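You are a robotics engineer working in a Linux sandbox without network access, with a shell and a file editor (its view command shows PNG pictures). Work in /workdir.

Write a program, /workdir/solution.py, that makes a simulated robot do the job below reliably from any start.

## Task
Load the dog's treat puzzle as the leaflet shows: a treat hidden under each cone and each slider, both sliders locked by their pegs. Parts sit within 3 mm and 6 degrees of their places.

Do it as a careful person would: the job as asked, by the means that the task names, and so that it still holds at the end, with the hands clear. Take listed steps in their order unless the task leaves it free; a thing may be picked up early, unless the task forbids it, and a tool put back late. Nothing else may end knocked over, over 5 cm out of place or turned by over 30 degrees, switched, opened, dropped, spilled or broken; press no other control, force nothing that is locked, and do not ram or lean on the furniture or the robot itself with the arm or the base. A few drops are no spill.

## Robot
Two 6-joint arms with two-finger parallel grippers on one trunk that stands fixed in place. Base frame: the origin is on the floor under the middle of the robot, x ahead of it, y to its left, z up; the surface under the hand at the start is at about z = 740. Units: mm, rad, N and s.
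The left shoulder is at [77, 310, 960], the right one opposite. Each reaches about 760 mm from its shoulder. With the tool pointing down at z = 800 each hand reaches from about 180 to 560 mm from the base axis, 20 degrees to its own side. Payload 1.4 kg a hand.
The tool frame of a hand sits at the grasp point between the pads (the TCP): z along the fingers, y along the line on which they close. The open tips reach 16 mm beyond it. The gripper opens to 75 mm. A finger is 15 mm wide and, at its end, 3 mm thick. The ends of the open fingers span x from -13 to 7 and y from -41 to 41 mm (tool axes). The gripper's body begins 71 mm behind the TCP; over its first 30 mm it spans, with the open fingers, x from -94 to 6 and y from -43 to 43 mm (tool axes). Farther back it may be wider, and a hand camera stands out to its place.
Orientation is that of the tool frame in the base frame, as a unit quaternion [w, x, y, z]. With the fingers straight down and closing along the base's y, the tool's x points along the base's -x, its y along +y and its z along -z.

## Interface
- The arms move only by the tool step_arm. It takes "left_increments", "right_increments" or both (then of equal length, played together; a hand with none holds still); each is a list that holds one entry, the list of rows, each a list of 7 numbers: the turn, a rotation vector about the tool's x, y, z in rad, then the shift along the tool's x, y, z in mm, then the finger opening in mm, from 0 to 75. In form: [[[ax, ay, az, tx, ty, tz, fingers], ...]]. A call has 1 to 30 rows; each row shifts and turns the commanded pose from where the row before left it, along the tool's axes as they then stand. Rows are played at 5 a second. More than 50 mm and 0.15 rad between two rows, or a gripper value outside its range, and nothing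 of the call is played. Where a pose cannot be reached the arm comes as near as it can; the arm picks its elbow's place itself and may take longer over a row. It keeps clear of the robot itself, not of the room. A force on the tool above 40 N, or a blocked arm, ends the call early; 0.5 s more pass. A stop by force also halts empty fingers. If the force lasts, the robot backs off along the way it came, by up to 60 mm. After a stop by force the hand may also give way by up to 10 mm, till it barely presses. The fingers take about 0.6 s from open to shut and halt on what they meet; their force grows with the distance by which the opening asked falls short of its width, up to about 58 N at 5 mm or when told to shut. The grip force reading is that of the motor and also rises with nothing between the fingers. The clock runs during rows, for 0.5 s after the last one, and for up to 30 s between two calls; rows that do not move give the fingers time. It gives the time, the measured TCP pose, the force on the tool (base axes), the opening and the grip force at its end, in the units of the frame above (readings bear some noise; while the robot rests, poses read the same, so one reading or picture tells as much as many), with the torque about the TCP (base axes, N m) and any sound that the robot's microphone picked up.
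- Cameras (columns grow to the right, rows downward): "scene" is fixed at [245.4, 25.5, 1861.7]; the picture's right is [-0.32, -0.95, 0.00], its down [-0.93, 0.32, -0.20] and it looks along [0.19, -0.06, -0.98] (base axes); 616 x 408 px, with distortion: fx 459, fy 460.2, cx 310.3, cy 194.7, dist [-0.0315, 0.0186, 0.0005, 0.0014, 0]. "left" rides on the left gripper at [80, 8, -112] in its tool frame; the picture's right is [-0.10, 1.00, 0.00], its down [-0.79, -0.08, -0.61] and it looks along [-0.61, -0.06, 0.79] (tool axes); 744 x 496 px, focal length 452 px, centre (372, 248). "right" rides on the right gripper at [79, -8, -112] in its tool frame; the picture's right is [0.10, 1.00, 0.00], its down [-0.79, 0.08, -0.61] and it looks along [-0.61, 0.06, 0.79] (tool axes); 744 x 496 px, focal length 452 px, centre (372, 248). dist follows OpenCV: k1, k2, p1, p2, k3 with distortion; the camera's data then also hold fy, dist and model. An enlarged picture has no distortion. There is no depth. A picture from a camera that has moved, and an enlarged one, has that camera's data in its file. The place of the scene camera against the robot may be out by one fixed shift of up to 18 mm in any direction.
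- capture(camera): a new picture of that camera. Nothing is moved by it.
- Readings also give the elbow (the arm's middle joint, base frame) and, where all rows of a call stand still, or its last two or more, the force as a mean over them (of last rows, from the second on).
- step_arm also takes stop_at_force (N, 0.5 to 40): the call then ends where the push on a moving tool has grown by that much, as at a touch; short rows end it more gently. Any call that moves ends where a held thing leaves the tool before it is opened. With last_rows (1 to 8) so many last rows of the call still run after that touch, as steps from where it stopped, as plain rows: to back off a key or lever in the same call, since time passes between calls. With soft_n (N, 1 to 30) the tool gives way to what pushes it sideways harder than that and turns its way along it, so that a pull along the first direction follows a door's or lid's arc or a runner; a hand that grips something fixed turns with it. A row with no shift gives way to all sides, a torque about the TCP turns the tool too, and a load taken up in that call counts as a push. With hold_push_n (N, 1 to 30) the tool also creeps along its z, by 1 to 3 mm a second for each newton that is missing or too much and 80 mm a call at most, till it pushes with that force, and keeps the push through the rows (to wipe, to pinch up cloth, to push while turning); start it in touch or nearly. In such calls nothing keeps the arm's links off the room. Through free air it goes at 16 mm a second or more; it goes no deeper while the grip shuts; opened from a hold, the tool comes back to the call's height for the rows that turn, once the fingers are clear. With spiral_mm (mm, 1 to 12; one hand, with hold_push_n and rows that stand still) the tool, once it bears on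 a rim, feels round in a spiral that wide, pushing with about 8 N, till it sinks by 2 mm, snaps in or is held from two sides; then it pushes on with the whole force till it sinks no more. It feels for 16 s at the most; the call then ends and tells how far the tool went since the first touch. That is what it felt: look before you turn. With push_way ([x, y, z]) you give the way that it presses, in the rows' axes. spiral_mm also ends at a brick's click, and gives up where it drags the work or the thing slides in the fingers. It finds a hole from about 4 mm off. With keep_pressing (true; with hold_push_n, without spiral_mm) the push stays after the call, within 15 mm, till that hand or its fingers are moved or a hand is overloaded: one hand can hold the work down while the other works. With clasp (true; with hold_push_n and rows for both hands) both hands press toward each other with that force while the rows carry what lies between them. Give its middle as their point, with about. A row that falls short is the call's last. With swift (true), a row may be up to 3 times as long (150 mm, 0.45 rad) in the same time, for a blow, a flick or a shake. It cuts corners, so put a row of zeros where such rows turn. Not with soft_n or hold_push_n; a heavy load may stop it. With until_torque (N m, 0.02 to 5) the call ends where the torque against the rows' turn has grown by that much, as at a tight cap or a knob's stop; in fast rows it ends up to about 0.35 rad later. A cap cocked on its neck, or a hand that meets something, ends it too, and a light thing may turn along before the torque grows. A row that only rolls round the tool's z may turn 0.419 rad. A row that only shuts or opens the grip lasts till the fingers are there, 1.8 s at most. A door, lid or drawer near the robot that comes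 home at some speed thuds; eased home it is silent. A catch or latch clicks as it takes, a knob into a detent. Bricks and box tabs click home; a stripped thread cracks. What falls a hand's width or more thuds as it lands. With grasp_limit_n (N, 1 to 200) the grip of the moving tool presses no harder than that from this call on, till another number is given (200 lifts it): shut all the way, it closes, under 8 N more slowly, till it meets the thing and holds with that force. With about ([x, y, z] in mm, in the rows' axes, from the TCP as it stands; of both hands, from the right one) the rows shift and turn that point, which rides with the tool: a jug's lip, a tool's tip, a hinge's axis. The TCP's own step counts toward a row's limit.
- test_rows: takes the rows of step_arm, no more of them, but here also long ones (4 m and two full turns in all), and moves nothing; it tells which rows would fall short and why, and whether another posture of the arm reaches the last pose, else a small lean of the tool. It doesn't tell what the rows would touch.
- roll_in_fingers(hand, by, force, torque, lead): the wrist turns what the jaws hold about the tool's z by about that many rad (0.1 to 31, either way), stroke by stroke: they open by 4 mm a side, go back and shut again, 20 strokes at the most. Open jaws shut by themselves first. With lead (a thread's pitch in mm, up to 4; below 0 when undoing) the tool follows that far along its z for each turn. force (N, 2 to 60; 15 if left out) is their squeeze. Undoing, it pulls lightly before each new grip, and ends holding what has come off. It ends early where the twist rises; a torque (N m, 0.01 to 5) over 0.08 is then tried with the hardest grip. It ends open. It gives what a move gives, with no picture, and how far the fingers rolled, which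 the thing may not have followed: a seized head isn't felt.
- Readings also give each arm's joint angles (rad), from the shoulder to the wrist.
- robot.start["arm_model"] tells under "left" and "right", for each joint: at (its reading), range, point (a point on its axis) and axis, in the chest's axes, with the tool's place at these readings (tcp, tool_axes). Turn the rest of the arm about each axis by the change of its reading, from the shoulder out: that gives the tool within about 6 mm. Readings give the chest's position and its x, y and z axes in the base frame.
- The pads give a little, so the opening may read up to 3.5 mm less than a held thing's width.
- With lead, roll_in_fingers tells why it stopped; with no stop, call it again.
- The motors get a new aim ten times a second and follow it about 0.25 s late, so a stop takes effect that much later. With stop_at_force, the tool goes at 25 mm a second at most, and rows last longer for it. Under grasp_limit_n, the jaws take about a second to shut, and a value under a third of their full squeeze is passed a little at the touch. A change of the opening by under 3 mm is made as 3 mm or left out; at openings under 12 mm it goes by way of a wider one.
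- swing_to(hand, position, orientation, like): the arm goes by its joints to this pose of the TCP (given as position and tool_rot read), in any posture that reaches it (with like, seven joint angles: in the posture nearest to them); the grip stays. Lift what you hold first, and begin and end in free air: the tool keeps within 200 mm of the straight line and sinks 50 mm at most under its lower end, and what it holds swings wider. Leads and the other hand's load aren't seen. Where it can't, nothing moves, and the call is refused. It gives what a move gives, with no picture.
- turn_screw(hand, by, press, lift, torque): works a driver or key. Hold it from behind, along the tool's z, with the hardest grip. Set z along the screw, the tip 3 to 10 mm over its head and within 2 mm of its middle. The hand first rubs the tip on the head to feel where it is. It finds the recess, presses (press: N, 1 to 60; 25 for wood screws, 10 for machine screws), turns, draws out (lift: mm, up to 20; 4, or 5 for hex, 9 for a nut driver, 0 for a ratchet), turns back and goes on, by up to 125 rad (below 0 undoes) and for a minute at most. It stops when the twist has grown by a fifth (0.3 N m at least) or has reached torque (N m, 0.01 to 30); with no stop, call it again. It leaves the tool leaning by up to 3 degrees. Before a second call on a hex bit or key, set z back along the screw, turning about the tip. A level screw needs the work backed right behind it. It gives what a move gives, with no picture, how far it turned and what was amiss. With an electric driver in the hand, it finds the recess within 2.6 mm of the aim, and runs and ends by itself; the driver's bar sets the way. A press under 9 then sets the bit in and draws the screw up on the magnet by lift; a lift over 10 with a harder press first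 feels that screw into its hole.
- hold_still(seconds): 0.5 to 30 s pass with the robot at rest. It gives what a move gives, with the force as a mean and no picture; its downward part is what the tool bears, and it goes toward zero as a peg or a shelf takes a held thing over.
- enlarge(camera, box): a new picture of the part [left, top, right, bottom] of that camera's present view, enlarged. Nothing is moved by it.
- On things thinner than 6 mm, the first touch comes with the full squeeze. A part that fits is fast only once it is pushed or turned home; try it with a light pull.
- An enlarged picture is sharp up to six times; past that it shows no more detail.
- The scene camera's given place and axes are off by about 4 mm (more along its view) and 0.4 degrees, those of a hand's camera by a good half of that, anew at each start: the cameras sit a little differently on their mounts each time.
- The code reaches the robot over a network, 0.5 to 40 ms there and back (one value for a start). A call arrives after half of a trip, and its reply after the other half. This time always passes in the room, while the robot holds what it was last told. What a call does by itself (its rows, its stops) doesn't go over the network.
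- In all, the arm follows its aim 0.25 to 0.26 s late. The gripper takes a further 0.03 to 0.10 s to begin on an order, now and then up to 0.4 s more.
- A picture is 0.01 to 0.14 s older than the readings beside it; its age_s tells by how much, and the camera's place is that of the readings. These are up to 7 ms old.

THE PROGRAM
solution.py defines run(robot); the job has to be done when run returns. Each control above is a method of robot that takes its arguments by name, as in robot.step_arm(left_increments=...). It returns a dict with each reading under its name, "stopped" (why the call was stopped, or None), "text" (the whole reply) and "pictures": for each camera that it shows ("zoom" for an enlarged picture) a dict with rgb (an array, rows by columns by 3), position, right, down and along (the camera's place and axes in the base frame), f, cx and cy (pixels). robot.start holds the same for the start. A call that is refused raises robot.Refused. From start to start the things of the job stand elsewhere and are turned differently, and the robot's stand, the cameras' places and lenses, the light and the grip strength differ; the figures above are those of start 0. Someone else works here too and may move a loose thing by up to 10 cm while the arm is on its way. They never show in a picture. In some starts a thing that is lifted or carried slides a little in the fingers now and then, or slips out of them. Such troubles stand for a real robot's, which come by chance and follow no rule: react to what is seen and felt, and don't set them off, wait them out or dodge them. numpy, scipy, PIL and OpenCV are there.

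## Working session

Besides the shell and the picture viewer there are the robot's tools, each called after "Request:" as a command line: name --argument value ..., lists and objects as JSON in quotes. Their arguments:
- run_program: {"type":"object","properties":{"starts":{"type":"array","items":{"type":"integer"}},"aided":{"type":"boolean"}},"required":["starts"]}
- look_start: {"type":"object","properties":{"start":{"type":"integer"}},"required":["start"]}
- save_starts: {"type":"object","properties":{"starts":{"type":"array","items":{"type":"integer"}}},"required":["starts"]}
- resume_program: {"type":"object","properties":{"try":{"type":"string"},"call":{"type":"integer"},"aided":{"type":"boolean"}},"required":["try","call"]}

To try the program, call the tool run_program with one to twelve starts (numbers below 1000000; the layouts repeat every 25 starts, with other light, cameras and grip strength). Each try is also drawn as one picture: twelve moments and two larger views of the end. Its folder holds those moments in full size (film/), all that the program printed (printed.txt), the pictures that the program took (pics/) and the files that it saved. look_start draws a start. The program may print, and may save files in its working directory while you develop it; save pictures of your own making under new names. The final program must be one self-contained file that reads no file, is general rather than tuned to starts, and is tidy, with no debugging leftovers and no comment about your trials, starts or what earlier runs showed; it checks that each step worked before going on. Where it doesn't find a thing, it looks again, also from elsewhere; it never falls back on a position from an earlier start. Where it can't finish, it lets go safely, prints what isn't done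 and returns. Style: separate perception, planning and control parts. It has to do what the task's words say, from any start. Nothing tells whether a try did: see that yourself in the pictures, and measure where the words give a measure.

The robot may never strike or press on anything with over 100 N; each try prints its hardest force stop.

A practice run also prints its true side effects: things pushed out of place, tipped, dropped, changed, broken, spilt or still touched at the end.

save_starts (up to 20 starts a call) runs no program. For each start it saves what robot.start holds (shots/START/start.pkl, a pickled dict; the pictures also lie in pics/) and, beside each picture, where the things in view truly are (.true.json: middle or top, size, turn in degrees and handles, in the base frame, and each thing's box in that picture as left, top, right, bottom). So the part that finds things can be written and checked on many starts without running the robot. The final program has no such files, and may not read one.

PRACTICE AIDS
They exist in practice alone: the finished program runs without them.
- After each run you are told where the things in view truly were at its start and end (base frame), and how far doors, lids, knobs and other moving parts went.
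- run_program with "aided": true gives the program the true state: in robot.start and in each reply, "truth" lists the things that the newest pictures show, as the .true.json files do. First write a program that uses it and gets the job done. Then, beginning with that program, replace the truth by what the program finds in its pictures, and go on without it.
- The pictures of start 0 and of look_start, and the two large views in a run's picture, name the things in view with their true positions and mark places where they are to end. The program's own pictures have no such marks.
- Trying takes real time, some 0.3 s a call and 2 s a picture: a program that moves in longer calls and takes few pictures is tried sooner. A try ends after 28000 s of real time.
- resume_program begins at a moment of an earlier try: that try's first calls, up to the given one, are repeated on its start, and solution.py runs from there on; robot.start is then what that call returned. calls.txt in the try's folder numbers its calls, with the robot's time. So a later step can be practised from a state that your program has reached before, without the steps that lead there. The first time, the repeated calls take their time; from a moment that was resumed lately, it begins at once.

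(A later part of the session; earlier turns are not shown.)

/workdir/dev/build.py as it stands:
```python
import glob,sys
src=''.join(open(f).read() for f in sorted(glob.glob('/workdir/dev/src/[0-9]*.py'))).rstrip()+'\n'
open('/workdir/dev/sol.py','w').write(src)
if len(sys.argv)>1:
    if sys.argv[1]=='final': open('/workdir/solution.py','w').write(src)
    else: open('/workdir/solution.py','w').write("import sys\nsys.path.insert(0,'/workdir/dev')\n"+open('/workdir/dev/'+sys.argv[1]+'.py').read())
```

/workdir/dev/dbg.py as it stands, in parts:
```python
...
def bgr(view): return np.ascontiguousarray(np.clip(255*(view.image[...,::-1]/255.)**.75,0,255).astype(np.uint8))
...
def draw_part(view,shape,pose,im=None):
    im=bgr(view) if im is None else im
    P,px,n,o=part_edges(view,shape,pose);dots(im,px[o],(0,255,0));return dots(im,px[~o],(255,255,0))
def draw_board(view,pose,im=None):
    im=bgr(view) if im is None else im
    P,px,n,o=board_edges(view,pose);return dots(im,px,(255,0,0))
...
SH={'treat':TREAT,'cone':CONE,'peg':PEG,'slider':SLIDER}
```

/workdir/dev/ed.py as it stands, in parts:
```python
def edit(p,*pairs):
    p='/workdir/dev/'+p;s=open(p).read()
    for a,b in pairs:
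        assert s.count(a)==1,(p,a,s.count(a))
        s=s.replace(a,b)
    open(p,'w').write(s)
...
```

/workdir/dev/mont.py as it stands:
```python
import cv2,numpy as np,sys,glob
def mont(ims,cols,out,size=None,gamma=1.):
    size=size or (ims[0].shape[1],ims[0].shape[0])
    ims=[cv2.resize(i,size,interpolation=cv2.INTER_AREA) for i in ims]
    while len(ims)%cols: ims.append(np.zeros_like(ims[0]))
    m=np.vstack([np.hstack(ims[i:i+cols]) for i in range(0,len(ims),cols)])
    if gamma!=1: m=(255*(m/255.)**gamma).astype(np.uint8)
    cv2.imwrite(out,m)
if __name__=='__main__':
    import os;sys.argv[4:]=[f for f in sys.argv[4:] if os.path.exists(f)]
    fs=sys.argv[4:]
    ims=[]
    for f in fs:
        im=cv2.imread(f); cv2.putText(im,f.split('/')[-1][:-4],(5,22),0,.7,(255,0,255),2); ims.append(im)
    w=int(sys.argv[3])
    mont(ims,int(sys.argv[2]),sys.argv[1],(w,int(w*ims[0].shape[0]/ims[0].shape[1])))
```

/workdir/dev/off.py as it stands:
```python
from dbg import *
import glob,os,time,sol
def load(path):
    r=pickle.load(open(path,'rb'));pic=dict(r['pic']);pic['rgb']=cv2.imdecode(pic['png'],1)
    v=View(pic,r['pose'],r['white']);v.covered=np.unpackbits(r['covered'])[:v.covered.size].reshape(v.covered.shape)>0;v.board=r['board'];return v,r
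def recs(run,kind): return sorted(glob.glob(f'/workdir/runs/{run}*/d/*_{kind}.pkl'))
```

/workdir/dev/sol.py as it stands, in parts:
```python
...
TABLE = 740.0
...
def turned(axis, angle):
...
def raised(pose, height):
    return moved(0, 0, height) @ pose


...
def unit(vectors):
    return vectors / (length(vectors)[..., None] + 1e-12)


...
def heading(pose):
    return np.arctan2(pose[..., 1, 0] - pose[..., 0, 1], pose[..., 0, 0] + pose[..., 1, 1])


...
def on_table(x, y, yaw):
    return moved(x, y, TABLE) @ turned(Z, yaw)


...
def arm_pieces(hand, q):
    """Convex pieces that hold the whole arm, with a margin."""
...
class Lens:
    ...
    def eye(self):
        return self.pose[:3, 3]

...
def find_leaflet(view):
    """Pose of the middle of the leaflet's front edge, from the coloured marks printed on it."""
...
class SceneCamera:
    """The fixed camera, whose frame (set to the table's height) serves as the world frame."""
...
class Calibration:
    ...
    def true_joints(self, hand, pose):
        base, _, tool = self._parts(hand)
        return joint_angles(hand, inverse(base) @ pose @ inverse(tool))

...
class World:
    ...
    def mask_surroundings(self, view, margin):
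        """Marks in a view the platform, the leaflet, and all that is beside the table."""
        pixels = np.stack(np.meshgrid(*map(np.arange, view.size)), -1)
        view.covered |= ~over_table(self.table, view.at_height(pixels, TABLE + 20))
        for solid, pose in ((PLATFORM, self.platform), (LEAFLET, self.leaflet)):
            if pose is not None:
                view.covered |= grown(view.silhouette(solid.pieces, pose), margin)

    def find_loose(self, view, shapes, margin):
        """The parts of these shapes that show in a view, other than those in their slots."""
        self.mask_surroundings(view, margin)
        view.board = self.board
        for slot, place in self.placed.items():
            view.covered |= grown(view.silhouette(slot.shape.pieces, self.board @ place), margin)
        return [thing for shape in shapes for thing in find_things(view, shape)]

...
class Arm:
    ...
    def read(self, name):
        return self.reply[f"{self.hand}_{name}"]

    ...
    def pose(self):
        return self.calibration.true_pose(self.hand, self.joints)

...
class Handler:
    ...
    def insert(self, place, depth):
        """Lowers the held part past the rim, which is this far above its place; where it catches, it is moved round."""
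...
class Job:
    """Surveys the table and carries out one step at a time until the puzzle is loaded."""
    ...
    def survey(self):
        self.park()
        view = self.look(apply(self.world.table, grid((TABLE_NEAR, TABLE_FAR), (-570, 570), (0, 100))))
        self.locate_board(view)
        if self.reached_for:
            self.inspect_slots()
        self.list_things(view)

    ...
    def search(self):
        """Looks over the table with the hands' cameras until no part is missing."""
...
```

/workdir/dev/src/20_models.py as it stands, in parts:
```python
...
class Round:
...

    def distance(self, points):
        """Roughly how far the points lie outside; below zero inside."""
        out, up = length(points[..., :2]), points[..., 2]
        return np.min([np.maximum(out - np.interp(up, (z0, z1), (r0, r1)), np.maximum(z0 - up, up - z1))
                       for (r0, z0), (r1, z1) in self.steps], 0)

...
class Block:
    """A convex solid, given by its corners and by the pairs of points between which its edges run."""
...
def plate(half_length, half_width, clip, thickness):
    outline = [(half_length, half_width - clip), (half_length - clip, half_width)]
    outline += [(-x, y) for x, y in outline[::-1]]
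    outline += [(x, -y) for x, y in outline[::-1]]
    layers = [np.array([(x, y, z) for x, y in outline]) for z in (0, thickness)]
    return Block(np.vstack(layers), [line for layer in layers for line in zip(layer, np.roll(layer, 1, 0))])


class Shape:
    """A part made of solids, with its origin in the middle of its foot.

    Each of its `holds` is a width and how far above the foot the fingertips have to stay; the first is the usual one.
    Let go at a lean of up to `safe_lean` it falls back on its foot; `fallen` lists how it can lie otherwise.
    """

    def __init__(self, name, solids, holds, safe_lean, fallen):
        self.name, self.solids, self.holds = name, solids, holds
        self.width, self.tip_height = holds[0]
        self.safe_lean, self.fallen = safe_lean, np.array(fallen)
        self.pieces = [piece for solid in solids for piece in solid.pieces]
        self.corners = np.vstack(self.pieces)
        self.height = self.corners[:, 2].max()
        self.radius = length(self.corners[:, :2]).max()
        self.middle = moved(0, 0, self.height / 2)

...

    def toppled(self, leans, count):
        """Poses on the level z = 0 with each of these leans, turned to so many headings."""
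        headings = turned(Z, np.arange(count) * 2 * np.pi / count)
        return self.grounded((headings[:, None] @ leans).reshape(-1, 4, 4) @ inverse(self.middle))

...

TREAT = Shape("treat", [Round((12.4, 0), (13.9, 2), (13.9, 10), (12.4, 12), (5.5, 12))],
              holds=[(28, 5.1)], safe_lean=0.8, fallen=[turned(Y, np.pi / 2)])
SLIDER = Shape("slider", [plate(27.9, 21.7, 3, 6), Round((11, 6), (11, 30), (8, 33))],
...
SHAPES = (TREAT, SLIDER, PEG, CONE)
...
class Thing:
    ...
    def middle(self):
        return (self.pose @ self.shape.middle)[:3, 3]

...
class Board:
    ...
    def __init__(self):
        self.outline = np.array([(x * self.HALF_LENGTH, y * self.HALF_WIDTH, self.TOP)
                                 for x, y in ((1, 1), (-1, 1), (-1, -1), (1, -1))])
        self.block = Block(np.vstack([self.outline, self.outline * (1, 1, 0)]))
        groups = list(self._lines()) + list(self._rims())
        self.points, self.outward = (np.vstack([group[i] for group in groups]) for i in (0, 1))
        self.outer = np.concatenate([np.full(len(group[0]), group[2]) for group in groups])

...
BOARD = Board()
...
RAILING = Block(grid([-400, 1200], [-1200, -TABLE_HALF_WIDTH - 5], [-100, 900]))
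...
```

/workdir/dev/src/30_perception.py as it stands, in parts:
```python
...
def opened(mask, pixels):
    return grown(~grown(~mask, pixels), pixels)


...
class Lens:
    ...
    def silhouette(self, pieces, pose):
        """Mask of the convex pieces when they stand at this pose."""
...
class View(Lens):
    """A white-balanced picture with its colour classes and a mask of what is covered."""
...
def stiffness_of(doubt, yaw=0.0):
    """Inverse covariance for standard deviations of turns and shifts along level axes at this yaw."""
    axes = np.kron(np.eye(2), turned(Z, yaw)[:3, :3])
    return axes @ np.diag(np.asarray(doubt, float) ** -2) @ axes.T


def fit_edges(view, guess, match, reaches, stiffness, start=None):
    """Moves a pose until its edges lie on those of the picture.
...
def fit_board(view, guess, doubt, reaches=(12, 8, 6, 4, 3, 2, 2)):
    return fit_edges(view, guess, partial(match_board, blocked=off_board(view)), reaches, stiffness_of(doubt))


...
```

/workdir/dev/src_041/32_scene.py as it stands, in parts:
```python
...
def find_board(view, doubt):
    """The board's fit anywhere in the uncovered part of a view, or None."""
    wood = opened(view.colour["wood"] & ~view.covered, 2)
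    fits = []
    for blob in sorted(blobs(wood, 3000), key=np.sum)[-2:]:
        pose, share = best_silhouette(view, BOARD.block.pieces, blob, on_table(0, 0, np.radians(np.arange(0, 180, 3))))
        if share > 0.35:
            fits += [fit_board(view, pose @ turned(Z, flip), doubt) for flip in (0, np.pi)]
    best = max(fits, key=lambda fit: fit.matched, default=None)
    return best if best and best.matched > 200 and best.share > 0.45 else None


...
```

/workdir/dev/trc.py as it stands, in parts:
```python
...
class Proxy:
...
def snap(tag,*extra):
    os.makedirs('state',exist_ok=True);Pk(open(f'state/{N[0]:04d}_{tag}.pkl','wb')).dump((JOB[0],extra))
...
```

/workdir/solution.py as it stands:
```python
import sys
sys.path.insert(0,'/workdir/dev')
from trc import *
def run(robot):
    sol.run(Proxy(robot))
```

```bash
cd /workdir; cat > /tmp/cams.py <<'EOF'
import json,glob,re,numpy as np
U={}
for d in sorted(glob.glob('/workdir/runs/*_start*'))+sorted(glob.glob('/workdir/shots/*')):
    s=int(re.search(r'(\d+)$',d).group(1))
    if s in U: continue
    for f in sorted(glob.glob(d+'/pics/*scene.json'))[:1]:
        j=json.load(open(f));p=np.array(j['position']);v=p-(480,-110,740);U[s]=(round(np.degrees(np.arctan2(v[2],np.hypot(*v[:2])))),np.round(p),np.round(j['along'],2),round(j['f']))
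print(len(U))
for s in sorted(U,key=lambda s:U[s][0])[:26]: print(s,s%25,*U[s])
EOF
python3 /tmp/cams.py
```

```text
153
250 0 20 [ 207.  883. 1109.] [ 0.3  -0.92 -0.26] 545
150 0 23 [  79. -880. 1101.] [ 0.44  0.85 -0.3 ] 545
110 10 25 [ 182. -826. 1098.] [ 0.41  0.87 -0.28] 539
2 2 36 [  -25. -1091.  1545.] [ 0.42  0.73 -0.54] 545
157 7 36 [   67. -1199.  1599.] [ 0.36  0.75 -0.56] 545
202 2 42 [ -23. -999. 1676.] [ 0.38  0.67 -0.64] 545
106 6 49 [ 257. -773. 1537.] [ 0.22  0.64 -0.74] 451
235 10 49 [ 253.  622. 1631.] [ 0.24 -0.59 -0.77] 545
185 10 51 [  59.  472. 1634.] [ 0.39 -0.53 -0.75] 545
77 2 52 [ 272. -720. 1565.] [ 0.22  0.59 -0.77] 422
1 1 53 [  76.  646. 1894.] [ 0.28 -0.52 -0.81] 545
28 3 54 [ 236. -663. 1575.] [ 0.24  0.59 -0.77] 421
135 10 54 [  62.  431. 1666.] [ 0.31 -0.42 -0.86] 391
280 5 54 [  71.  448. 1682.] [ 0.32 -0.41 -0.86] 410
286 11 54 [  76.  439. 1679.] [ 0.34 -0.5  -0.8 ] 539
80 5 55 [  16.  636. 1981.] [ 0.29 -0.44 -0.85] 545
161 11 55 [  34.  537. 1868.] [ 0.33 -0.49 -0.81] 545
155 5 56 [  65.  576. 1917.] [ 0.3  -0.47 -0.83] 545
230 5 57 [ -13. -693. 1933.] [ 0.36  0.45 -0.82] 545
176 1 58 [  80. -750. 1942.] [ 0.26  0.5  -0.83] 545
109 9 65 [  12.   78. 1809.] [ 0.34 -0.09 -0.94] 445
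7 7 67 [  33. -486. 2094.] [ 0.32  0.26 -0.91] 545
30 5 68 [  75.   61. 1815.] [ 0.36 -0.08 -0.93] 459
4 4 68 [ 108.  117. 1829.] [ 0.25 -0.18 -0.95] 422
61 11 68 [ 235. -455. 1774.] [ 0.13  0.31 -0.94] 376
128 3 68 [ 132.  340. 2127.] [ 0.21 -0.28 -0.94] 545
```

```bash
cd /workdir/dev; python3 mont.py /tmp/m.png 2 900 ../shots/{250,150,110,157}/pics/000_scene.png
```

```text
(no output)
```

View /tmp/m.png

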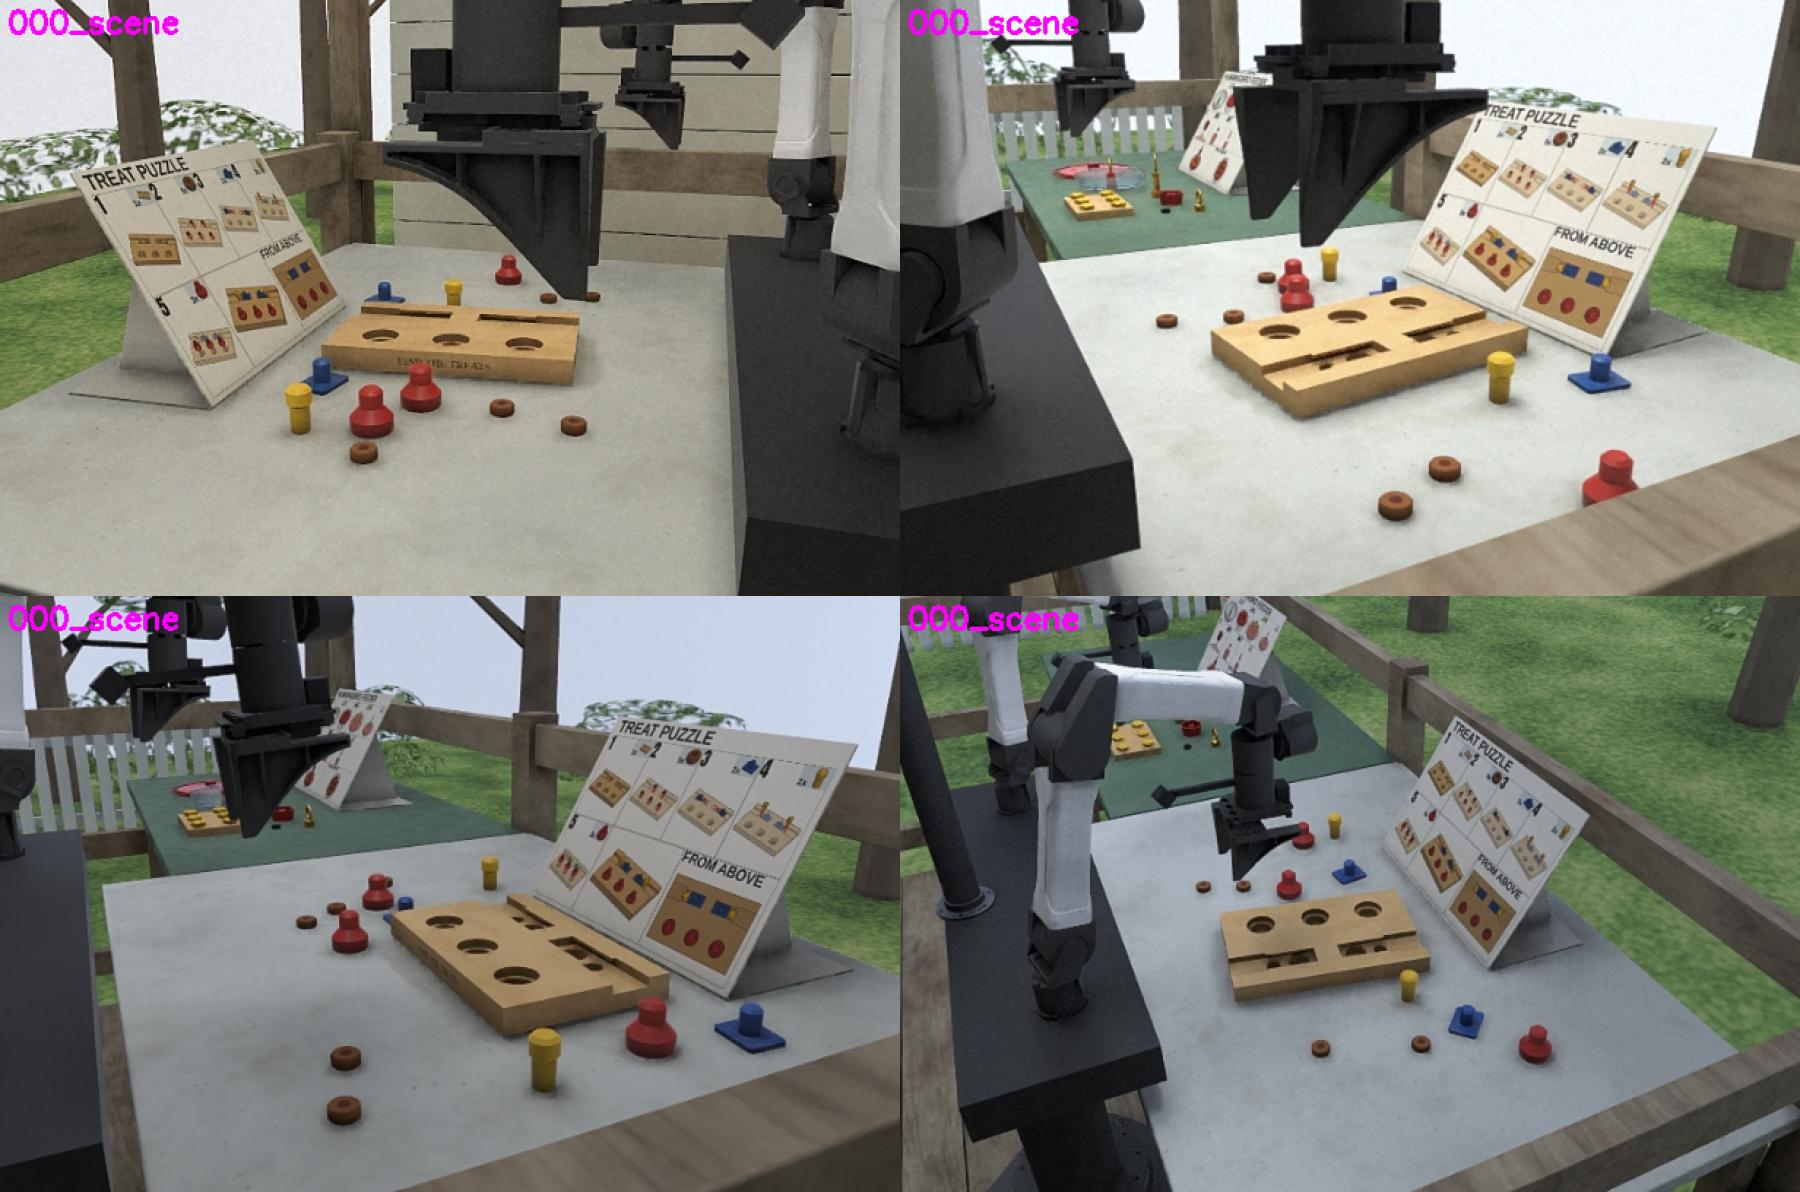

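```bash
cd /workdir/dev; head -8 ../runs/043_start110/log.txt | cut -c1-200; cat dbg.py; cat > /tmp/t4.py <<'EOF'
import sys; sys.path.insert(0,'/workdir/dev')
from off import *
import json
rows=[]
for d in sorted(glob.glob('/workdir/shots/*'),key=lambda d:int(d.split('/')[-1])):
    st=pickle.load(open(d+'/start.pkl','rb'))
    class R: start=st
    sc=SceneCamera(R)
    T=json.load(open(d+'/pics/000_scene.true.json'))
    s=int(d.split('/')[-1])
    v=View(sc.picture,sc.pose,sc.white)
    lf=find_leaflet(v)
    rows.append((s%25,s,sc.table[1,3],None if lf is None else (*lf[:2,3],round(np.degrees(heading(lf)))),sc.pose[2,3],sc.white))
for l in range(12):
    r=[x for x in rows if x[0]==l]
    print(l,[(x[1],int(x[2])) for x in r])
EOF
python3 /tmp/t4.py
```

```text
[1]   step l n=9 t=2  F=[0.5 0.7 0.6] w=75.1 g=0.0 lag [0.34 1.1  0.59] q [  0. -11. 117.  63.   0.   1.]
[2]   step r n=9 t=5  F=[1.6 0.7 0.6] w=75.1 g=0.1 lag [ 0.94 -1.5  -1.11] q [ -0. -11. 118.  63.   0.  -0.]
[6]  fit board 2/235 [ 0.    0.    0.14  1.57 -1.74  0.17]
[6]  fit board 1/189 [ 0.    0.   -0.05  0.47 -0.12  0.35]
[6]  fit board 74/528 [-0.14 -0.05  0.58 -6.09 -1.54  0.16]
[6]  fit board 205/529 [ -0.06  -0.14  -1.19 -11.98 -11.82   2.41]
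[6] SETBACK the board is not to be seen
[10]  fit board 3/234 [-0.    0.01 -0.56  0.16 -0.96 -2.82]
from sol import *
import pickle
np.set_printoptions(precision=2,suppress=True,linewidth=170)
def bgr(view): return np.ascontiguousarray(np.clip(255*(view.image[...,::-1]/255.)**.75,0,255).astype(np.uint8))
def dots(im,px,col,r=16):
    for p in px:
        if np.abs(p).max()<3000: cv2.circle(im,tuple(np.rint(p*16).astype(int).tolist()),r,col,-1,cv2.LINE_AA,4)
    return im
def draw_part(view,shape,pose,im=None):
    im=bgr(view) if im is None else im
    P,px,n,o=part_edges(view,shape,pose);dots(im,px[o],(0,255,0));return dots(im,px[~o],(255,255,0))
def draw_board(view,pose,im=None):
    im=bgr(view) if im is None else im
    P,px,n,o=board_edges(view,pose);return dots(im,px,(255,0,0))
def label(im,t): cv2.putText(im,t,(5,im.shape[0]-10),0,.7,(255,0,255),2);return im
SH={'treat':TREAT,'cone':CONE,'peg':PEG,'slider':SLIDER}
0 [(0, -92), (125, -112), (150, -132), (175, -108), (200, -92), (225, -100), (250, -136), (275, -108), (300, -108)]
1 [(1, -112), (126, -100), (151, -100), (176, -112), (201, -96), (226, -120), (251, -104), (276, -120), (301, -92)]
2 [(2, -168), (127, -160), (152, -160), (177, -160), (202, -180), (227, -168), (252, -164), (277, -156), (302, -156)]
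3 [(3, -60), (128, -48), (153, -64), (178, -64), (203, -68), (228, -60), (253, -48), (278, -48), (303, -48)]
4 [(4, -144), (129, -156), (154, -152), (179, -168), (204, -136), (229, -160), (254, -144), (279, -156), (304, -156)]
5 [(5, -104), (130, -100), (155, -124), (180, -108), (205, -108), (230, -100), (255, -96), (280, -100), (305, -108)]
6 [(6, -144), (131, -148), (156, -156), (181, -164), (206, -152), (231, -140), (256, -136), (281, -168), (306, -144)]
7 [(7, -216), (132, -204), (157, -212), (182, -212), (207, -196), (232, -192), (257, -200), (282, -184), (307, -204)]
8 [(8, -8), (133, -16), (158, 0), (183, -12), (208, -4), (233, -8), (258, 12), (283, 4), (308, 4)]
9 [(9, -44), (134, -64), (159, -52), (184, -56), (209, -56), (234, -40), (259, -192), (284, -76), (309, -52)]
10 [(10, -48), (110, -52), (135, -44), (160, -48), (185, -64), (210, -48), (235, -40), (260, -64), (285, -36), (310, -72), (335, -72), (360, -56), (385, -56)]
11 [(11, -148), (136, -156), (161, -140), (186, -164), (211, -168), (236, -156), (261, -168), (286, -164), (311, -144)]
```

```bash
cd /workdir/dev; cat > e11.py <<'EOF'
from trc import *
def run(robot):
    job=Job(Proxy(robot))
    try: job.survey()
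    except Setback as e: print(e)
    snap('survey')
EOF
python3 build.py e11; cp ../shots/259/pics/000_scene.png /tmp/m.png
```

```text
(no output)
```

Request:
run_program --starts '[110,150,250,157,259]' --aided true

```text
start 110: the program ran to its end; ended at 5 s after 6 calls; force stops 0; side effects: none; picture: runs/049_start110/film.png
truly, at the start (base frame, mm): puzzle board middle [619.0, -71.0, 756.0], turned -91.0 degrees; round dog treat middle [432.0, 181.0, 746.0], turned -31.0 degrees; round dog treat middle [596.0, 315.0, 746.0], turned -59.0 degrees; round dog treat middle [488.0, 220.0, 746.0], turned 74.0 degrees; round dog treat middle [364.0, -207.0, 746.0], turned -64.0 degrees; round dog treat middle [336.0, -288.0, 746.0], turned -171.0 degrees; puzzle cone middle [461.0, 76.0, 764.0], turned 52.0 degrees; puzzle cone middle [552.0, 220.0, 764.0], turned -75.0 degrees; puzzle cone middle [633.0, -306.0, 764.0], turned -9.0 degrees; puzzle slider middle [565.0, 141.0, 756.0], turned 0.0 degrees; locking peg middle [739.0, 220.0, 765.0], turned 104.0 degrees; puzzle slider middle [730.0, -334.0, 756.0], turned -94.0 degrees; locking peg middle [506.0, -321.0, 765.0], turned -73.0 degrees
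truly, at the end (base frame, mm): puzzle board middle [619.0, -71.0, 756.0], turned -91.0 degrees; round dog treat middle [432.0, 181.0, 746.0], turned -31.0 degrees; round dog treat middle [596.0, 315.0, 746.0], turned -59.0 degrees; round dog treat middle [488.0, 220.0, 746.0], turned 74.0 degrees; round dog treat middle [364.0, -207.0, 746.0], turned -64.0 degrees; round dog treat middle [336.0, -288.0, 746.0], turned -171.0 degrees; puzzle cone middle [461.0, 76.0, 764.0], turned 52.0 degrees; puzzle cone middle [552.0, 220.0, 764.0], turned -75.0 degrees; puzzle cone middle [633.0, -306.0, 764.0], turned -9.0 degrees; puzzle slider middle [565.0, 141.0, 756.0], turned 0.0 degrees; locking peg middle [739.0, 220.0, 765.0], turned 104.0 degrees; puzzle slider middle [730.0, -334.0, 756.0], turned -94.0 degrees; locking peg middle [506.0, -321.0, 765.0], turned -73.0 degrees
the board is not to be seen

start 150: the program ran to its end; ended at 5 s after 6 calls; force stops 0; side effects: none; picture: runs/049_start150/film.png
truly, at the start (base frame, mm): puzzle board middle [509.0, -101.0, 756.0], turned -173.0 degrees; round dog treat middle [400.0, 80.0, 746.0], turned 7.0 degrees; round dog treat middle [316.0, 102.0, 746.0], turned 156.0 degrees; round dog treat middle [504.0, 226.0, 746.0], turned 102.0 degrees; round dog treat middle [436.0, -370.0, 746.0], turned 73.0 degrees; round dog treat middle [370.0, -400.0, 746.0], turned 121.0 degrees; puzzle cone middle [495.0, 86.0, 764.0], turned 66.0 degrees; puzzle cone middle [522.0, 163.0, 764.0], turned -75.0 degrees; puzzle cone middle [530.0, -473.0, 764.0], turned 51.0 degrees; puzzle slider middle [630.0, 67.0, 756.0], turned -99.0 degrees; locking peg middle [594.0, 189.0, 765.0], turned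 -15.0 degrees; puzzle slider middle [694.0, -287.0, 756.0], turned -8.0 degrees; locking peg middle [569.0, -272.0, 765.0], turned -97.0 degrees
truly, at the end (base frame, mm): puzzle board middle [509.0, -101.0, 756.0], turned -173.0 degrees; round dog treat middle [400.0, 80.0, 746.0], turned 7.0 degrees; round dog treat middle [316.0, 102.0, 746.0], turned 156.0 degrees; round dog treat middle [504.0, 226.0, 746.0], turned 102.0 degrees; round dog treat middle [436.0, -370.0, 746.0], turned 73.0 degrees; round dog treat middle [370.0, -400.0, 746.0], turned 121.0 degrees; puzzle cone middle [495.0, 86.0, 764.0], turned 66.0 degrees; puzzle cone middle [522.0, 163.0, 764.0], turned -75.0 degrees; puzzle cone middle [530.0, -473.0, 764.0], turned 51.0 degrees; puzzle slider middle [630.0, 67.0, 756.0], turned -99.0 degrees; locking peg middle [594.0, 189.0, 765.0], turned -15.0 degrees; puzzle slider middle [694.0, -287.0, 756.0], turned -8.0 degrees; locking peg middle [569.0, -272.0, 765.0], turned -97.0 degrees
the board is not to be seen

start 250: the program ran to its end; ended at 7 s after 6 calls; force stops 0; side effects: none; picture: runs/049_start250/film.png
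truly, at the start (base frame, mm): puzzle board middle [509.0, -101.0, 756.0], turned -173.0 degrees; round dog treat middle [400.0, 80.0, 746.0], turned 7.0 degrees; round dog treat middle [316.0, 102.0, 746.0], turned 156.0 degrees; round dog treat middle [504.0, 226.0, 746.0], turned 102.0 degrees; round dog treat middle [436.0, -370.0, 746.0], turned 73.0 degrees; round dog treat middle [370.0, -400.0, 746.0], turned 121.0 degrees; puzzle cone middle [495.0, 86.0, 764.0], turned 66.0 degrees; puzzle cone middle [522.0, 163.0, 764.0], turned -75.0 degrees; puzzle cone middle [530.0, -473.0, 764.0], turned 51.0 degrees; puzzle slider middle [630.0, 67.0, 756.0], turned -99.0 degrees; locking peg middle [594.0, 189.0, 765.0], turned -15.0 degrees; puzzle slider middle [694.0, -287.0, 756.0], turned -8.0 degrees; locking peg middle [569.0, -272.0, 765.0], turned -97.0 degrees
truly, at the end (base frame, mm): puzzle board middle [509.0, -101.0, 756.0], turned -173.0 degrees; round dog treat middle [400.0, 80.0, 746.0], turned 7.0 degrees; round dog treat middle [316.0, 102.0, 746.0], turned 156.0 degrees; round dog treat middle [504.0, 226.0, 746.0], turned 102.0 degrees; round dog treat middle [436.0, -370.0, 746.0], turned 73.0 degrees; round dog treat middle [370.0, -400.0, 746.0], turned 121.0 degrees; puzzle cone middle [495.0, 86.0, 764.0], turned 66.0 degrees; puzzle cone middle [522.0, 163.0, 764.0], turned -75.0 degrees; puzzle cone middle [530.0, -473.0, 764.0], turned 51.0 degrees; puzzle slider middle [630.0, 67.0, 756.0], turned -99.0 degrees; locking peg middle [594.0, 189.0, 765.0], turned -15.0 degrees; puzzle slider middle [694.0, -287.0, 756.0], turned -8.0 degrees; locking peg middle [569.0, -272.0, 765.0], turned -97.0 degrees

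start 157: the program ran to its end; ended at 7 s after 6 calls; force stops 0; side effects: none; picture: runs/049_start157/film.png
truly, at the start (base frame, mm): puzzle board middle [482.0, -205.0, 756.0], turned 169.0 degrees; round dog treat middle [419.0, 22.0, 746.0], turned -39.0 degrees; round dog treat middle [349.0, 51.0, 746.0], turned -110.0 degrees; round dog treat middle [437.0, 208.0, 746.0], turned -31.0 degrees; round dog treat middle [387.0, -422.0, 746.0], turned -109.0 degrees; round dog treat middle [525.0, -476.0, 746.0], turned -103.0 degrees; puzzle cone middle [492.0, -28.0, 764.0], turned -65.0 degrees; puzzle cone middle [583.0, 126.0, 764.0], turned 171.0 degrees; puzzle cone middle [671.0, -555.0, 764.0], turned 73.0 degrees; puzzle slider middle [620.0, -20.0, 756.0], turned 7.0 degrees; locking peg middle [654.0, 124.0, 765.0], turned -2.0 degrees; puzzle slider middle [611.0, -463.0, 756.0], turned -136.0 degrees; locking peg middle [557.0, -375.0, 765.0], turned -89.0 degrees; flower block middle [365.0, 765.0, 749.0], turned -90.0 degrees
truly, at the end (base frame, mm): puzzle board middle [482.0, -205.0, 756.0], turned 169.0 degrees; round dog treat middle [419.0, 22.0, 746.0], turned -39.0 degrees; round dog treat middle [349.0, 51.0, 746.0], turned -110.0 degrees; round dog treat middle [437.0, 208.0, 746.0], turned -31.0 degrees; round dog treat middle [387.0, -422.0, 746.0], turned -109.0 degrees; round dog treat middle [525.0, -476.0, 746.0], turned -103.0 degrees; puzzle cone middle [492.0, -28.0, 764.0], turned -65.0 degrees; puzzle cone middle [583.0, 126.0, 764.0], turned 171.0 degrees; puzzle cone middle [671.0, -555.0, 764.0], turned 73.0 degrees; puzzle slider middle [620.0, -20.0, 756.0], turned 7.0 degrees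; locking peg middle [654.0, 124.0, 765.0], turned -2.0 degrees; puzzle slider middle [611.0, -463.0, 756.0], turned -136.0 degrees; locking peg middle [557.0, -375.0, 765.0], turned -89.0 degrees

start 259: the program ran to its end; ended at 7 s after 6 calls; force stops 0; side effects: none; picture: runs/049_start259/film.png
truly, at the start (base frame, mm): puzzle board middle [496.0, -104.0, 756.0], turned 6.0 degrees; round dog treat middle [491.0, 74.0, 746.0], turned 129.0 degrees; round dog treat middle [443.0, 142.0, 746.0], turned -142.0 degrees; round dog treat middle [290.0, 175.0, 746.0], turned -98.0 degrees; round dog treat middle [365.0, -258.0, 746.0], turned -113.0 degrees; round dog treat middle [430.0, -305.0, 746.0], turned 157.0 degrees; puzzle cone middle [530.0, 177.0, 764.0], turned -71.0 degrees; puzzle cone middle [507.0, 279.0, 764.0], turned -155.0 degrees; puzzle cone middle [574.0, -428.0, 764.0], turned 15.0 degrees; puzzle slider middle [614.0, 75.0, 756.0], turned -149.0 degrees; locking peg middle [604.0, 253.0, 765.0], turned -2.0 degrees; puzzle slider middle [557.0, -313.0, 756.0], turned 86.0 degrees; locking peg middle [495.0, -257.0, 765.0], turned 31.0 degrees
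truly, at the end (base frame, mm): puzzle board middle [496.0, -104.0, 756.0], turned 6.0 degrees; round dog treat middle [491.0, 74.0, 746.0], turned 129.0 degrees; round dog treat middle [443.0, 142.0, 746.0], turned -142.0 degrees; round dog treat middle [290.0, 175.0, 746.0], turned -98.0 degrees; round dog treat middle [365.0, -258.0, 746.0], turned -113.0 degrees; round dog treat middle [430.0, -305.0, 746.0], turned 157.0 degrees; puzzle cone middle [530.0, 177.0, 764.0], turned -71.0 degrees; puzzle cone middle [507.0, 279.0, 764.0], turned -155.0 degrees; puzzle cone middle [574.0, -428.0, 764.0], turned 15.0 degrees; puzzle slider middle [614.0, 75.0, 756.0], turned -149.0 degrees; locking peg middle [604.0, 253.0, 765.0], turned -2.0 degrees; puzzle slider middle [557.0, -313.0, 756.0], turned 86.0 degrees; locking peg middle [495.0, -257.0, 765.0], turned 31.0 degrees
```

```bash
cd /workdir/dev; grep -h "SURVEY\|fit board" ../runs/049_*/log.txt | cut -c1-330; cat > /tmp/t5.py <<'EOF'
import sys; sys.path.insert(0,'/workdir/dev')
from off import *
def job_of(path):
    class U(pickle.Unpickler):
        def persistent_load(s,p): return None if p[0]=='robot' else np.zeros(p[1],np.uint8) if p[0]=='img' else SH[p[1]] if p[0]=='shape' else [x for x in SLOTS if x.name==p[1]][0]
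    return U(open(path,'rb')).load()[0]
if __name__=='__main__':
  for s in (110,150,250,259):
    job=job_of(glob.glob(f'/workdir/runs/049_start{s}/state/*survey.pkl')[0])
    v,r=load(f'/workdir/runs/049_start{s}/d/0006_scene.pkl')
    w=job.world
    for hand, handler in job.handlers.items():
        v.covered |= v.silhouette(arm_pieces(hand, job.calibration.true_joints(hand, handler.arm.pose)), np.eye(4))
    w.mask_surroundings(v,1)
    im=bgr(v);im[v.covered]=im[v.covered]*0.5+np.array([60,0,0])
    wood=opened(v.colour['wood']&~v.covered,2)
    cs,_=cv2.findContours(wood.astype(np.uint8),cv2.RETR_LIST,1);cv2.drawContours(im,cs,-1,(0,255,0),1)
    print(s,v.size,w.table[1,3],None if w.leaflet is None else (w.leaflet[:2,3],heading(w.leaflet)))
    cv2.imwrite(f'/tmp/s{s}.png',im)
EOF
python3 /tmp/t5.py; python3 mont.py /tmp/m.png 2 900 /tmp/s{110,150,250,259}.png
```

```text
[6]  fit board 2/234 [-0.    0.   -0.39 -0.03  0.08  0.03]
[6]  fit board 4/191 [ 0.    0.   -0.2   1.56  0.16  1.29]
[6]  fit board 78/529 [-0.17 -0.08  0.53 -5.74 -1.21 -0.08]
[6]  fit board 204/530 [ -0.07  -0.16  -1.2  -11.85 -11.55   2.33]
[6]  fit board 73/497 [ 0.01  0.02 -4.12  5.56  0.35 -3.62]
[6]  fit board 52/493 [-0.01 -0.02 -2.    2.2  -2.57  1.69]
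[6] SURVEY board [ 473.78 -215.82] 168.7 [('t', 379, -431), ('t', 514, -487), ('t', 414, 18), ('t', 345, 48), ('t', 433, 207), ('s', 603, -473), ('s', 614, -30), ('p', 549, -385), ('p', 649, 116), ('c', 659, -569), ('c', 486, -37), ('c', 578, 118)] placed 
[6]  fit board 223/552 [-0.33  0.07 -1.85 -3.21 10.14  2.63]
[6]  fit board 439/541 [-0.35  0.05 -1.81 -3.14  9.86  2.56]
[6] SURVEY board [517.72 -99.8 ] -172.8 [('t', 511, 231), ('t', 325, 105), ('t', 409, 82), ('t', 449, -377), ('t', 382, -408), ('s', 636, 71), ('s', 704, -283), ('p', 601, 193), ('p', 581, -272), ('c', 530, 167), ('c', 503, 87), ('c', 545, -484)] placed 
[6] SURVEY board [501.97 -98.35] 5.8 [('t', 436, -299), ('t', 371, -251), ('t', 498, 81), ('t', 298, 181), ('t/90', 448, 143), ('s', 563, -308), ('s', 621, 80), ('p', 503, -250), ('p', 614, 261), ('c', 580, -423), ('c', 539, 184), ('c', 515, 284)] placed 
110 [1124  502] -52.0 (array([790., -35.]), np.float64(0.0))
150 [1125  586] -132.0 (array([710., -60.]), np.float64(0.05235987755982989))
250 [1127  547] -136.0 (array([750., -45.]), np.float64(0.05235987755982989))
259 [883 746] -192.0 (array([712.5,   0. ]), np.float64(-0.05235987755982989))
```

View /tmp/m.png

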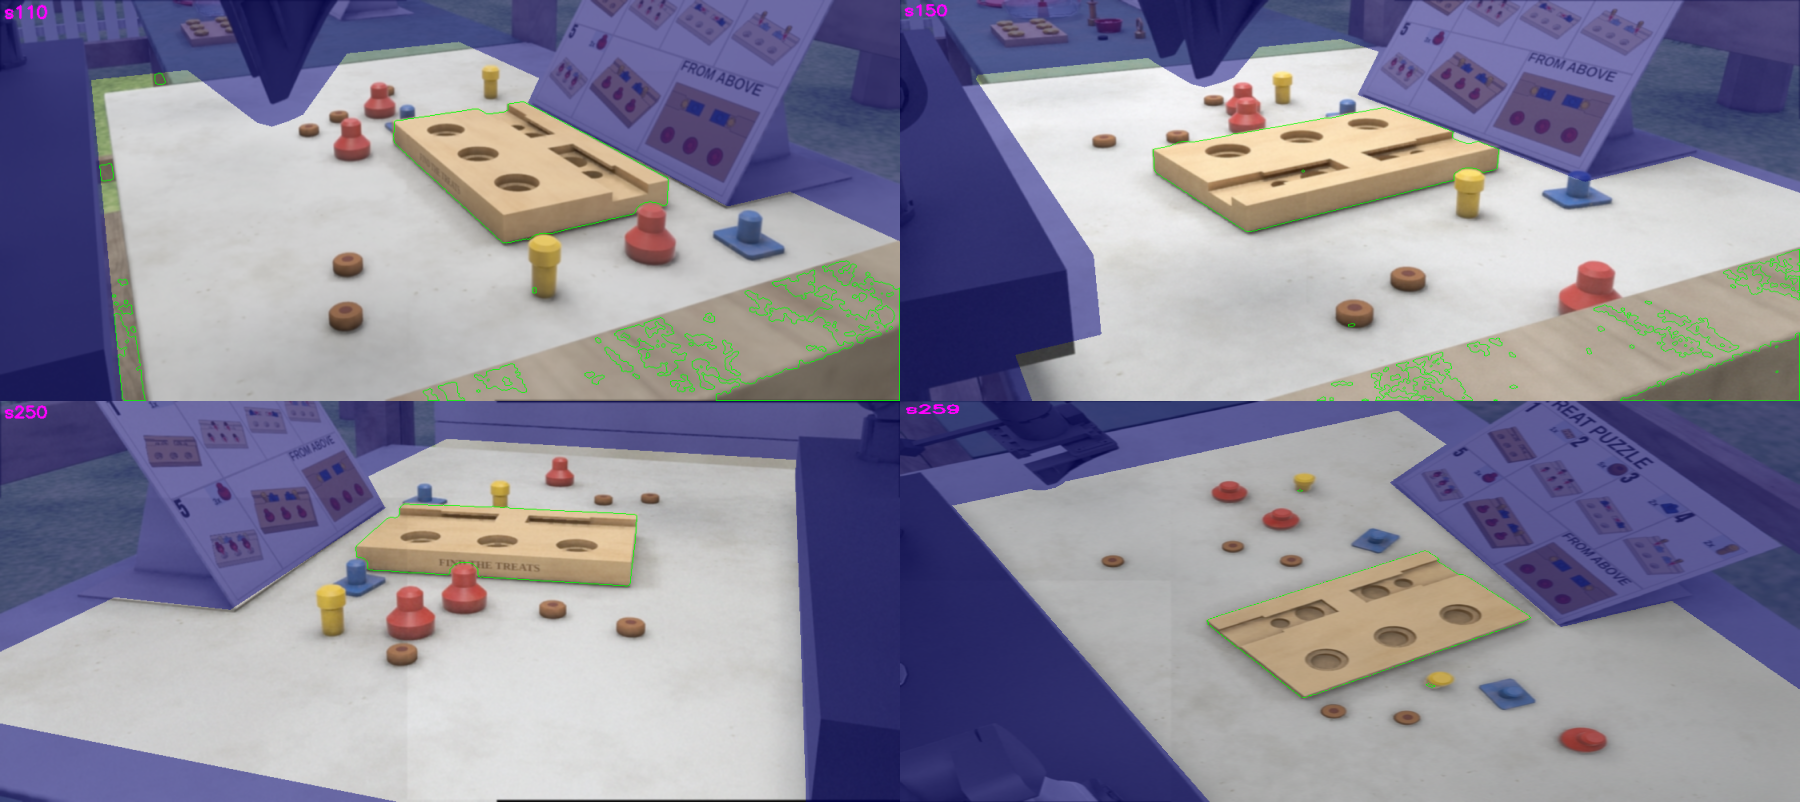

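```bash
cd /workdir/dev; cat > p1.py <<'EOF'
from ed import *
edit('src/32_scene.py',('''            fits += [fit_board(view, pose @ turned(Z, flip), doubt) for flip in (0, np.pi)]
''','''            outlined = fit_edges(view, pose, partial(match_outline, shape=BOARD.slab, mask=blob), (36, 28, 20, 12, 8, 5),
                                 stiffness_of(doubt) / 4).pose
            fits += [fit_board(view, start @ turned(Z, flip), doubt) for start in (pose, outlined) for flip in (0, np.pi)]
'''))
edit('src/20_models.py',('''        self.block = Block(np.vstack([self.outline, self.outline * (1, 1, 0)]))
''','''        self.block = Block(np.vstack([self.outline, self.outline * (1, 1, 0)]))
        self.slab = Solids([plate(self.HALF_LENGTH, self.HALF_WIDTH, 0.1, self.TOP)])
'''),
('''class Shape:
    """A part made of solids, with its origin in the middle of its foot.
''','''class Solids:
    """Several solids taken as one."""

    def __init__(self, solids):
        self.solids = solids
        self.pieces = [piece for solid in solids for piece in solid.pieces]

    def distance(self, points):
        return np.min([solid.distance(points) for solid in self.solids], 0)

    def edges(self, eye):
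        """Points and directions of the edges that show from the eye."""
        points, ways = (np.vstack(column) for column in zip(*(solid.edges(eye) for solid in self.solids)))
        rays = points[:, None] + unit(eye - points)[:, None] * np.geomspace(0.5, 60, 16)[:, None]
        shown = self.distance(rays).min(1) > -0.02
        return points[shown], ways[shown]


class Shape(Solids):
    """A part, with its origin in the middle of its foot.
'''),
('''        self.name, self.solids, self.holds = name, solids, holds
''','''        super().__init__(solids)
        self.name, self.holds = name, holds
'''),
('''        self.safe_lean, self.fallen = safe_lean, np.array(fallen)
        self.pieces = [piece for solid in solids for piece in solid.pieces]
''','''        self.safe_lean, self.fallen = safe_lean, np.array(fallen)
'''))
s=open('/workdir/dev/src/20_models.py').read()
i=s.index('    def distance(self, points):',s.index('    def toppled'));j=s.index('\nTREAT = Shape')
s=s[:i].rstrip('\n')+'\n\n'+s[j:]
s=s.replace('''        self.block = Block(np.vstack([self.outline, self.outline * (1, 1, 0)]))
        self.slab = Solids(''','''        self.block = Solids(''')
open('/workdir/dev/src/20_models.py','w').write(s)
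edit('src/32_scene.py',('BOARD.slab','BOARD.block'))
EOF
python3 p1.py; python3 build.py; grep -n "BOARD.block" src/*.py | cut -c1-170; cat > /tmp/t6.py <<'EOF'
exec(open('/tmp/t5.py').read().split("if __name__")[0])
for s in (110,150,250,157,259):
    job=job_of(glob.glob(f'/workdir/runs/049_start{s}/state/*survey.pkl')[0])
    v,r=load(f'/workdir/runs/049_start{s}/d/0006_scene.pkl')
    w=job.world
    for hand, handler in job.handlers.items():
        v.covered |= v.silhouette(arm_pieces(hand, job.calibration.true_joints(hand, handler.arm.pose)), np.eye(4))
    w.mask_surroundings(v,1);t0=time.time()
    f=find_board(v,[0.005,0.005,0.1,15,15,12])
    print(s,f and (f.pose[:3,3],np.degrees(heading(f.pose)),f.matched,f.expected),time.time()-t0)
    if not f: continue
    v.pose=raised(v.pose,TABLE-f.pose[2,3]);w.board=on_table(*f.pose[:2,3],heading(f.pose))
    L=w.find_loose(v,SHAPES,2)
    print('  ',[(t.shape.name[0]+('' if t.upright else '/'),*t.middle[:2].round().astype(int).tolist()) for t in L])
    im=draw_board(v,w.board)
    for t in L: draw_part(v,t.shape,t.pose,im)
    m=v.silhouette(RAILING.pieces,w.table);im[m]=im[m]*0.5+np.array([60,0,0])
    cv2.imwrite(f'/tmp/s{s}.png',im)
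EOF
python3 /tmp/t6.py; python3 mont.py /tmp/m.png 2 900 /tmp/s{110,150,157}.png ../shots/259/pics/000_scene.png
```

```text
src/32_scene.py:75:        pose, share = best_silhouette(view, BOARD.block.pieces, blob, on_table(0, 0, np.radians(np.arange(0, 180, 3))))
src/32_scene.py:77:            outlined = fit_edges(view, pose, partial(match_outline, shape=BOARD.block, mask=blob), (36, 28, 20, 12, 8, 5),
src/32_scene.py:105:    lenient.covered = view.covered | (view.silhouette(BOARD.block.pieces, view.board) | opened(others, 2)) & ~blob
src/40_planning.py:82:                  (BOARD.block, self.board if board else None)]
src/70_job.py:62:        view = self.look(apply(self.world.board, BOARD.block.pieces[0] * (1.08, 1.1, 1.8)))
110 (array([626.56, -62.31, 738.5 ]), np.float64(-91.20586082984087), 496, 535) 2.1220457553863525
   [('t', 341, -284), ('t', 369, -202), ('t', 439, 188), ('t', 493, 218), ('t', 601, 319), ('s', 741, -321), ('p', 512, -312), ('p', 751, 237), ('c', 641, -295), ('c', 467, 82), ('c', 561, 231)]
150 (array([ 502.98, -107.82,  732.38]), np.float64(-173.18944469801096), 475, 536) 2.4019715785980225
   [('t', 364, -404), ('t', 431, -374), ('t', 314, 105), ('t', 395, 72), ('t', 501, 225), ('s', 685, -296), ('p', 564, -276), ('p', 592, 186), ('c/', 521, -473), ('c', 498, 102)]
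250 (array([517.72, -99.8 , 742.56]), np.float64(-172.8133274285744), 439, 541) 0.7033629417419434
   [('t', 511, 231), ('t', 325, 105), ('t', 409, 82), ('t', 449, -377), ('t', 382, -408), ('s', 636, 71), ('s', 704, -283), ('p', 601, 193), ('p', 581, -272), ('c', 530, 167), ('c', 503, 87), ('c', 545, -484)]
157 (array([ 473.78, -215.82,  741.21]), np.float64(168.69211070113747), 617, 634) 1.3695449829101562
   [('t', 379, -431), ('t', 514, -487), ('t', 414, 18), ('t', 345, 48), ('t', 433, 207), ('s', 603, -473), ('s', 614, -30), ('p', 549, -385), ('p', 649, 116), ('c', 659, -569), ('c', 486, -37), ('c', 578, 118)]
259 (array([501.97, -98.35, 725.63]), np.float64(5.809628744438653), 680, 699) 0.7282330989837646
   [('t', 436, -299), ('t', 371, -251), ('t', 498, 81), ('t', 298, 181), ('t/', 448, 143), ('s', 563, -308), ('s', 621, 80), ('p', 503, -250), ('p', 614, 261), ('c', 580, -423), ('c', 539, 184), ('c', 515, 284)]
```

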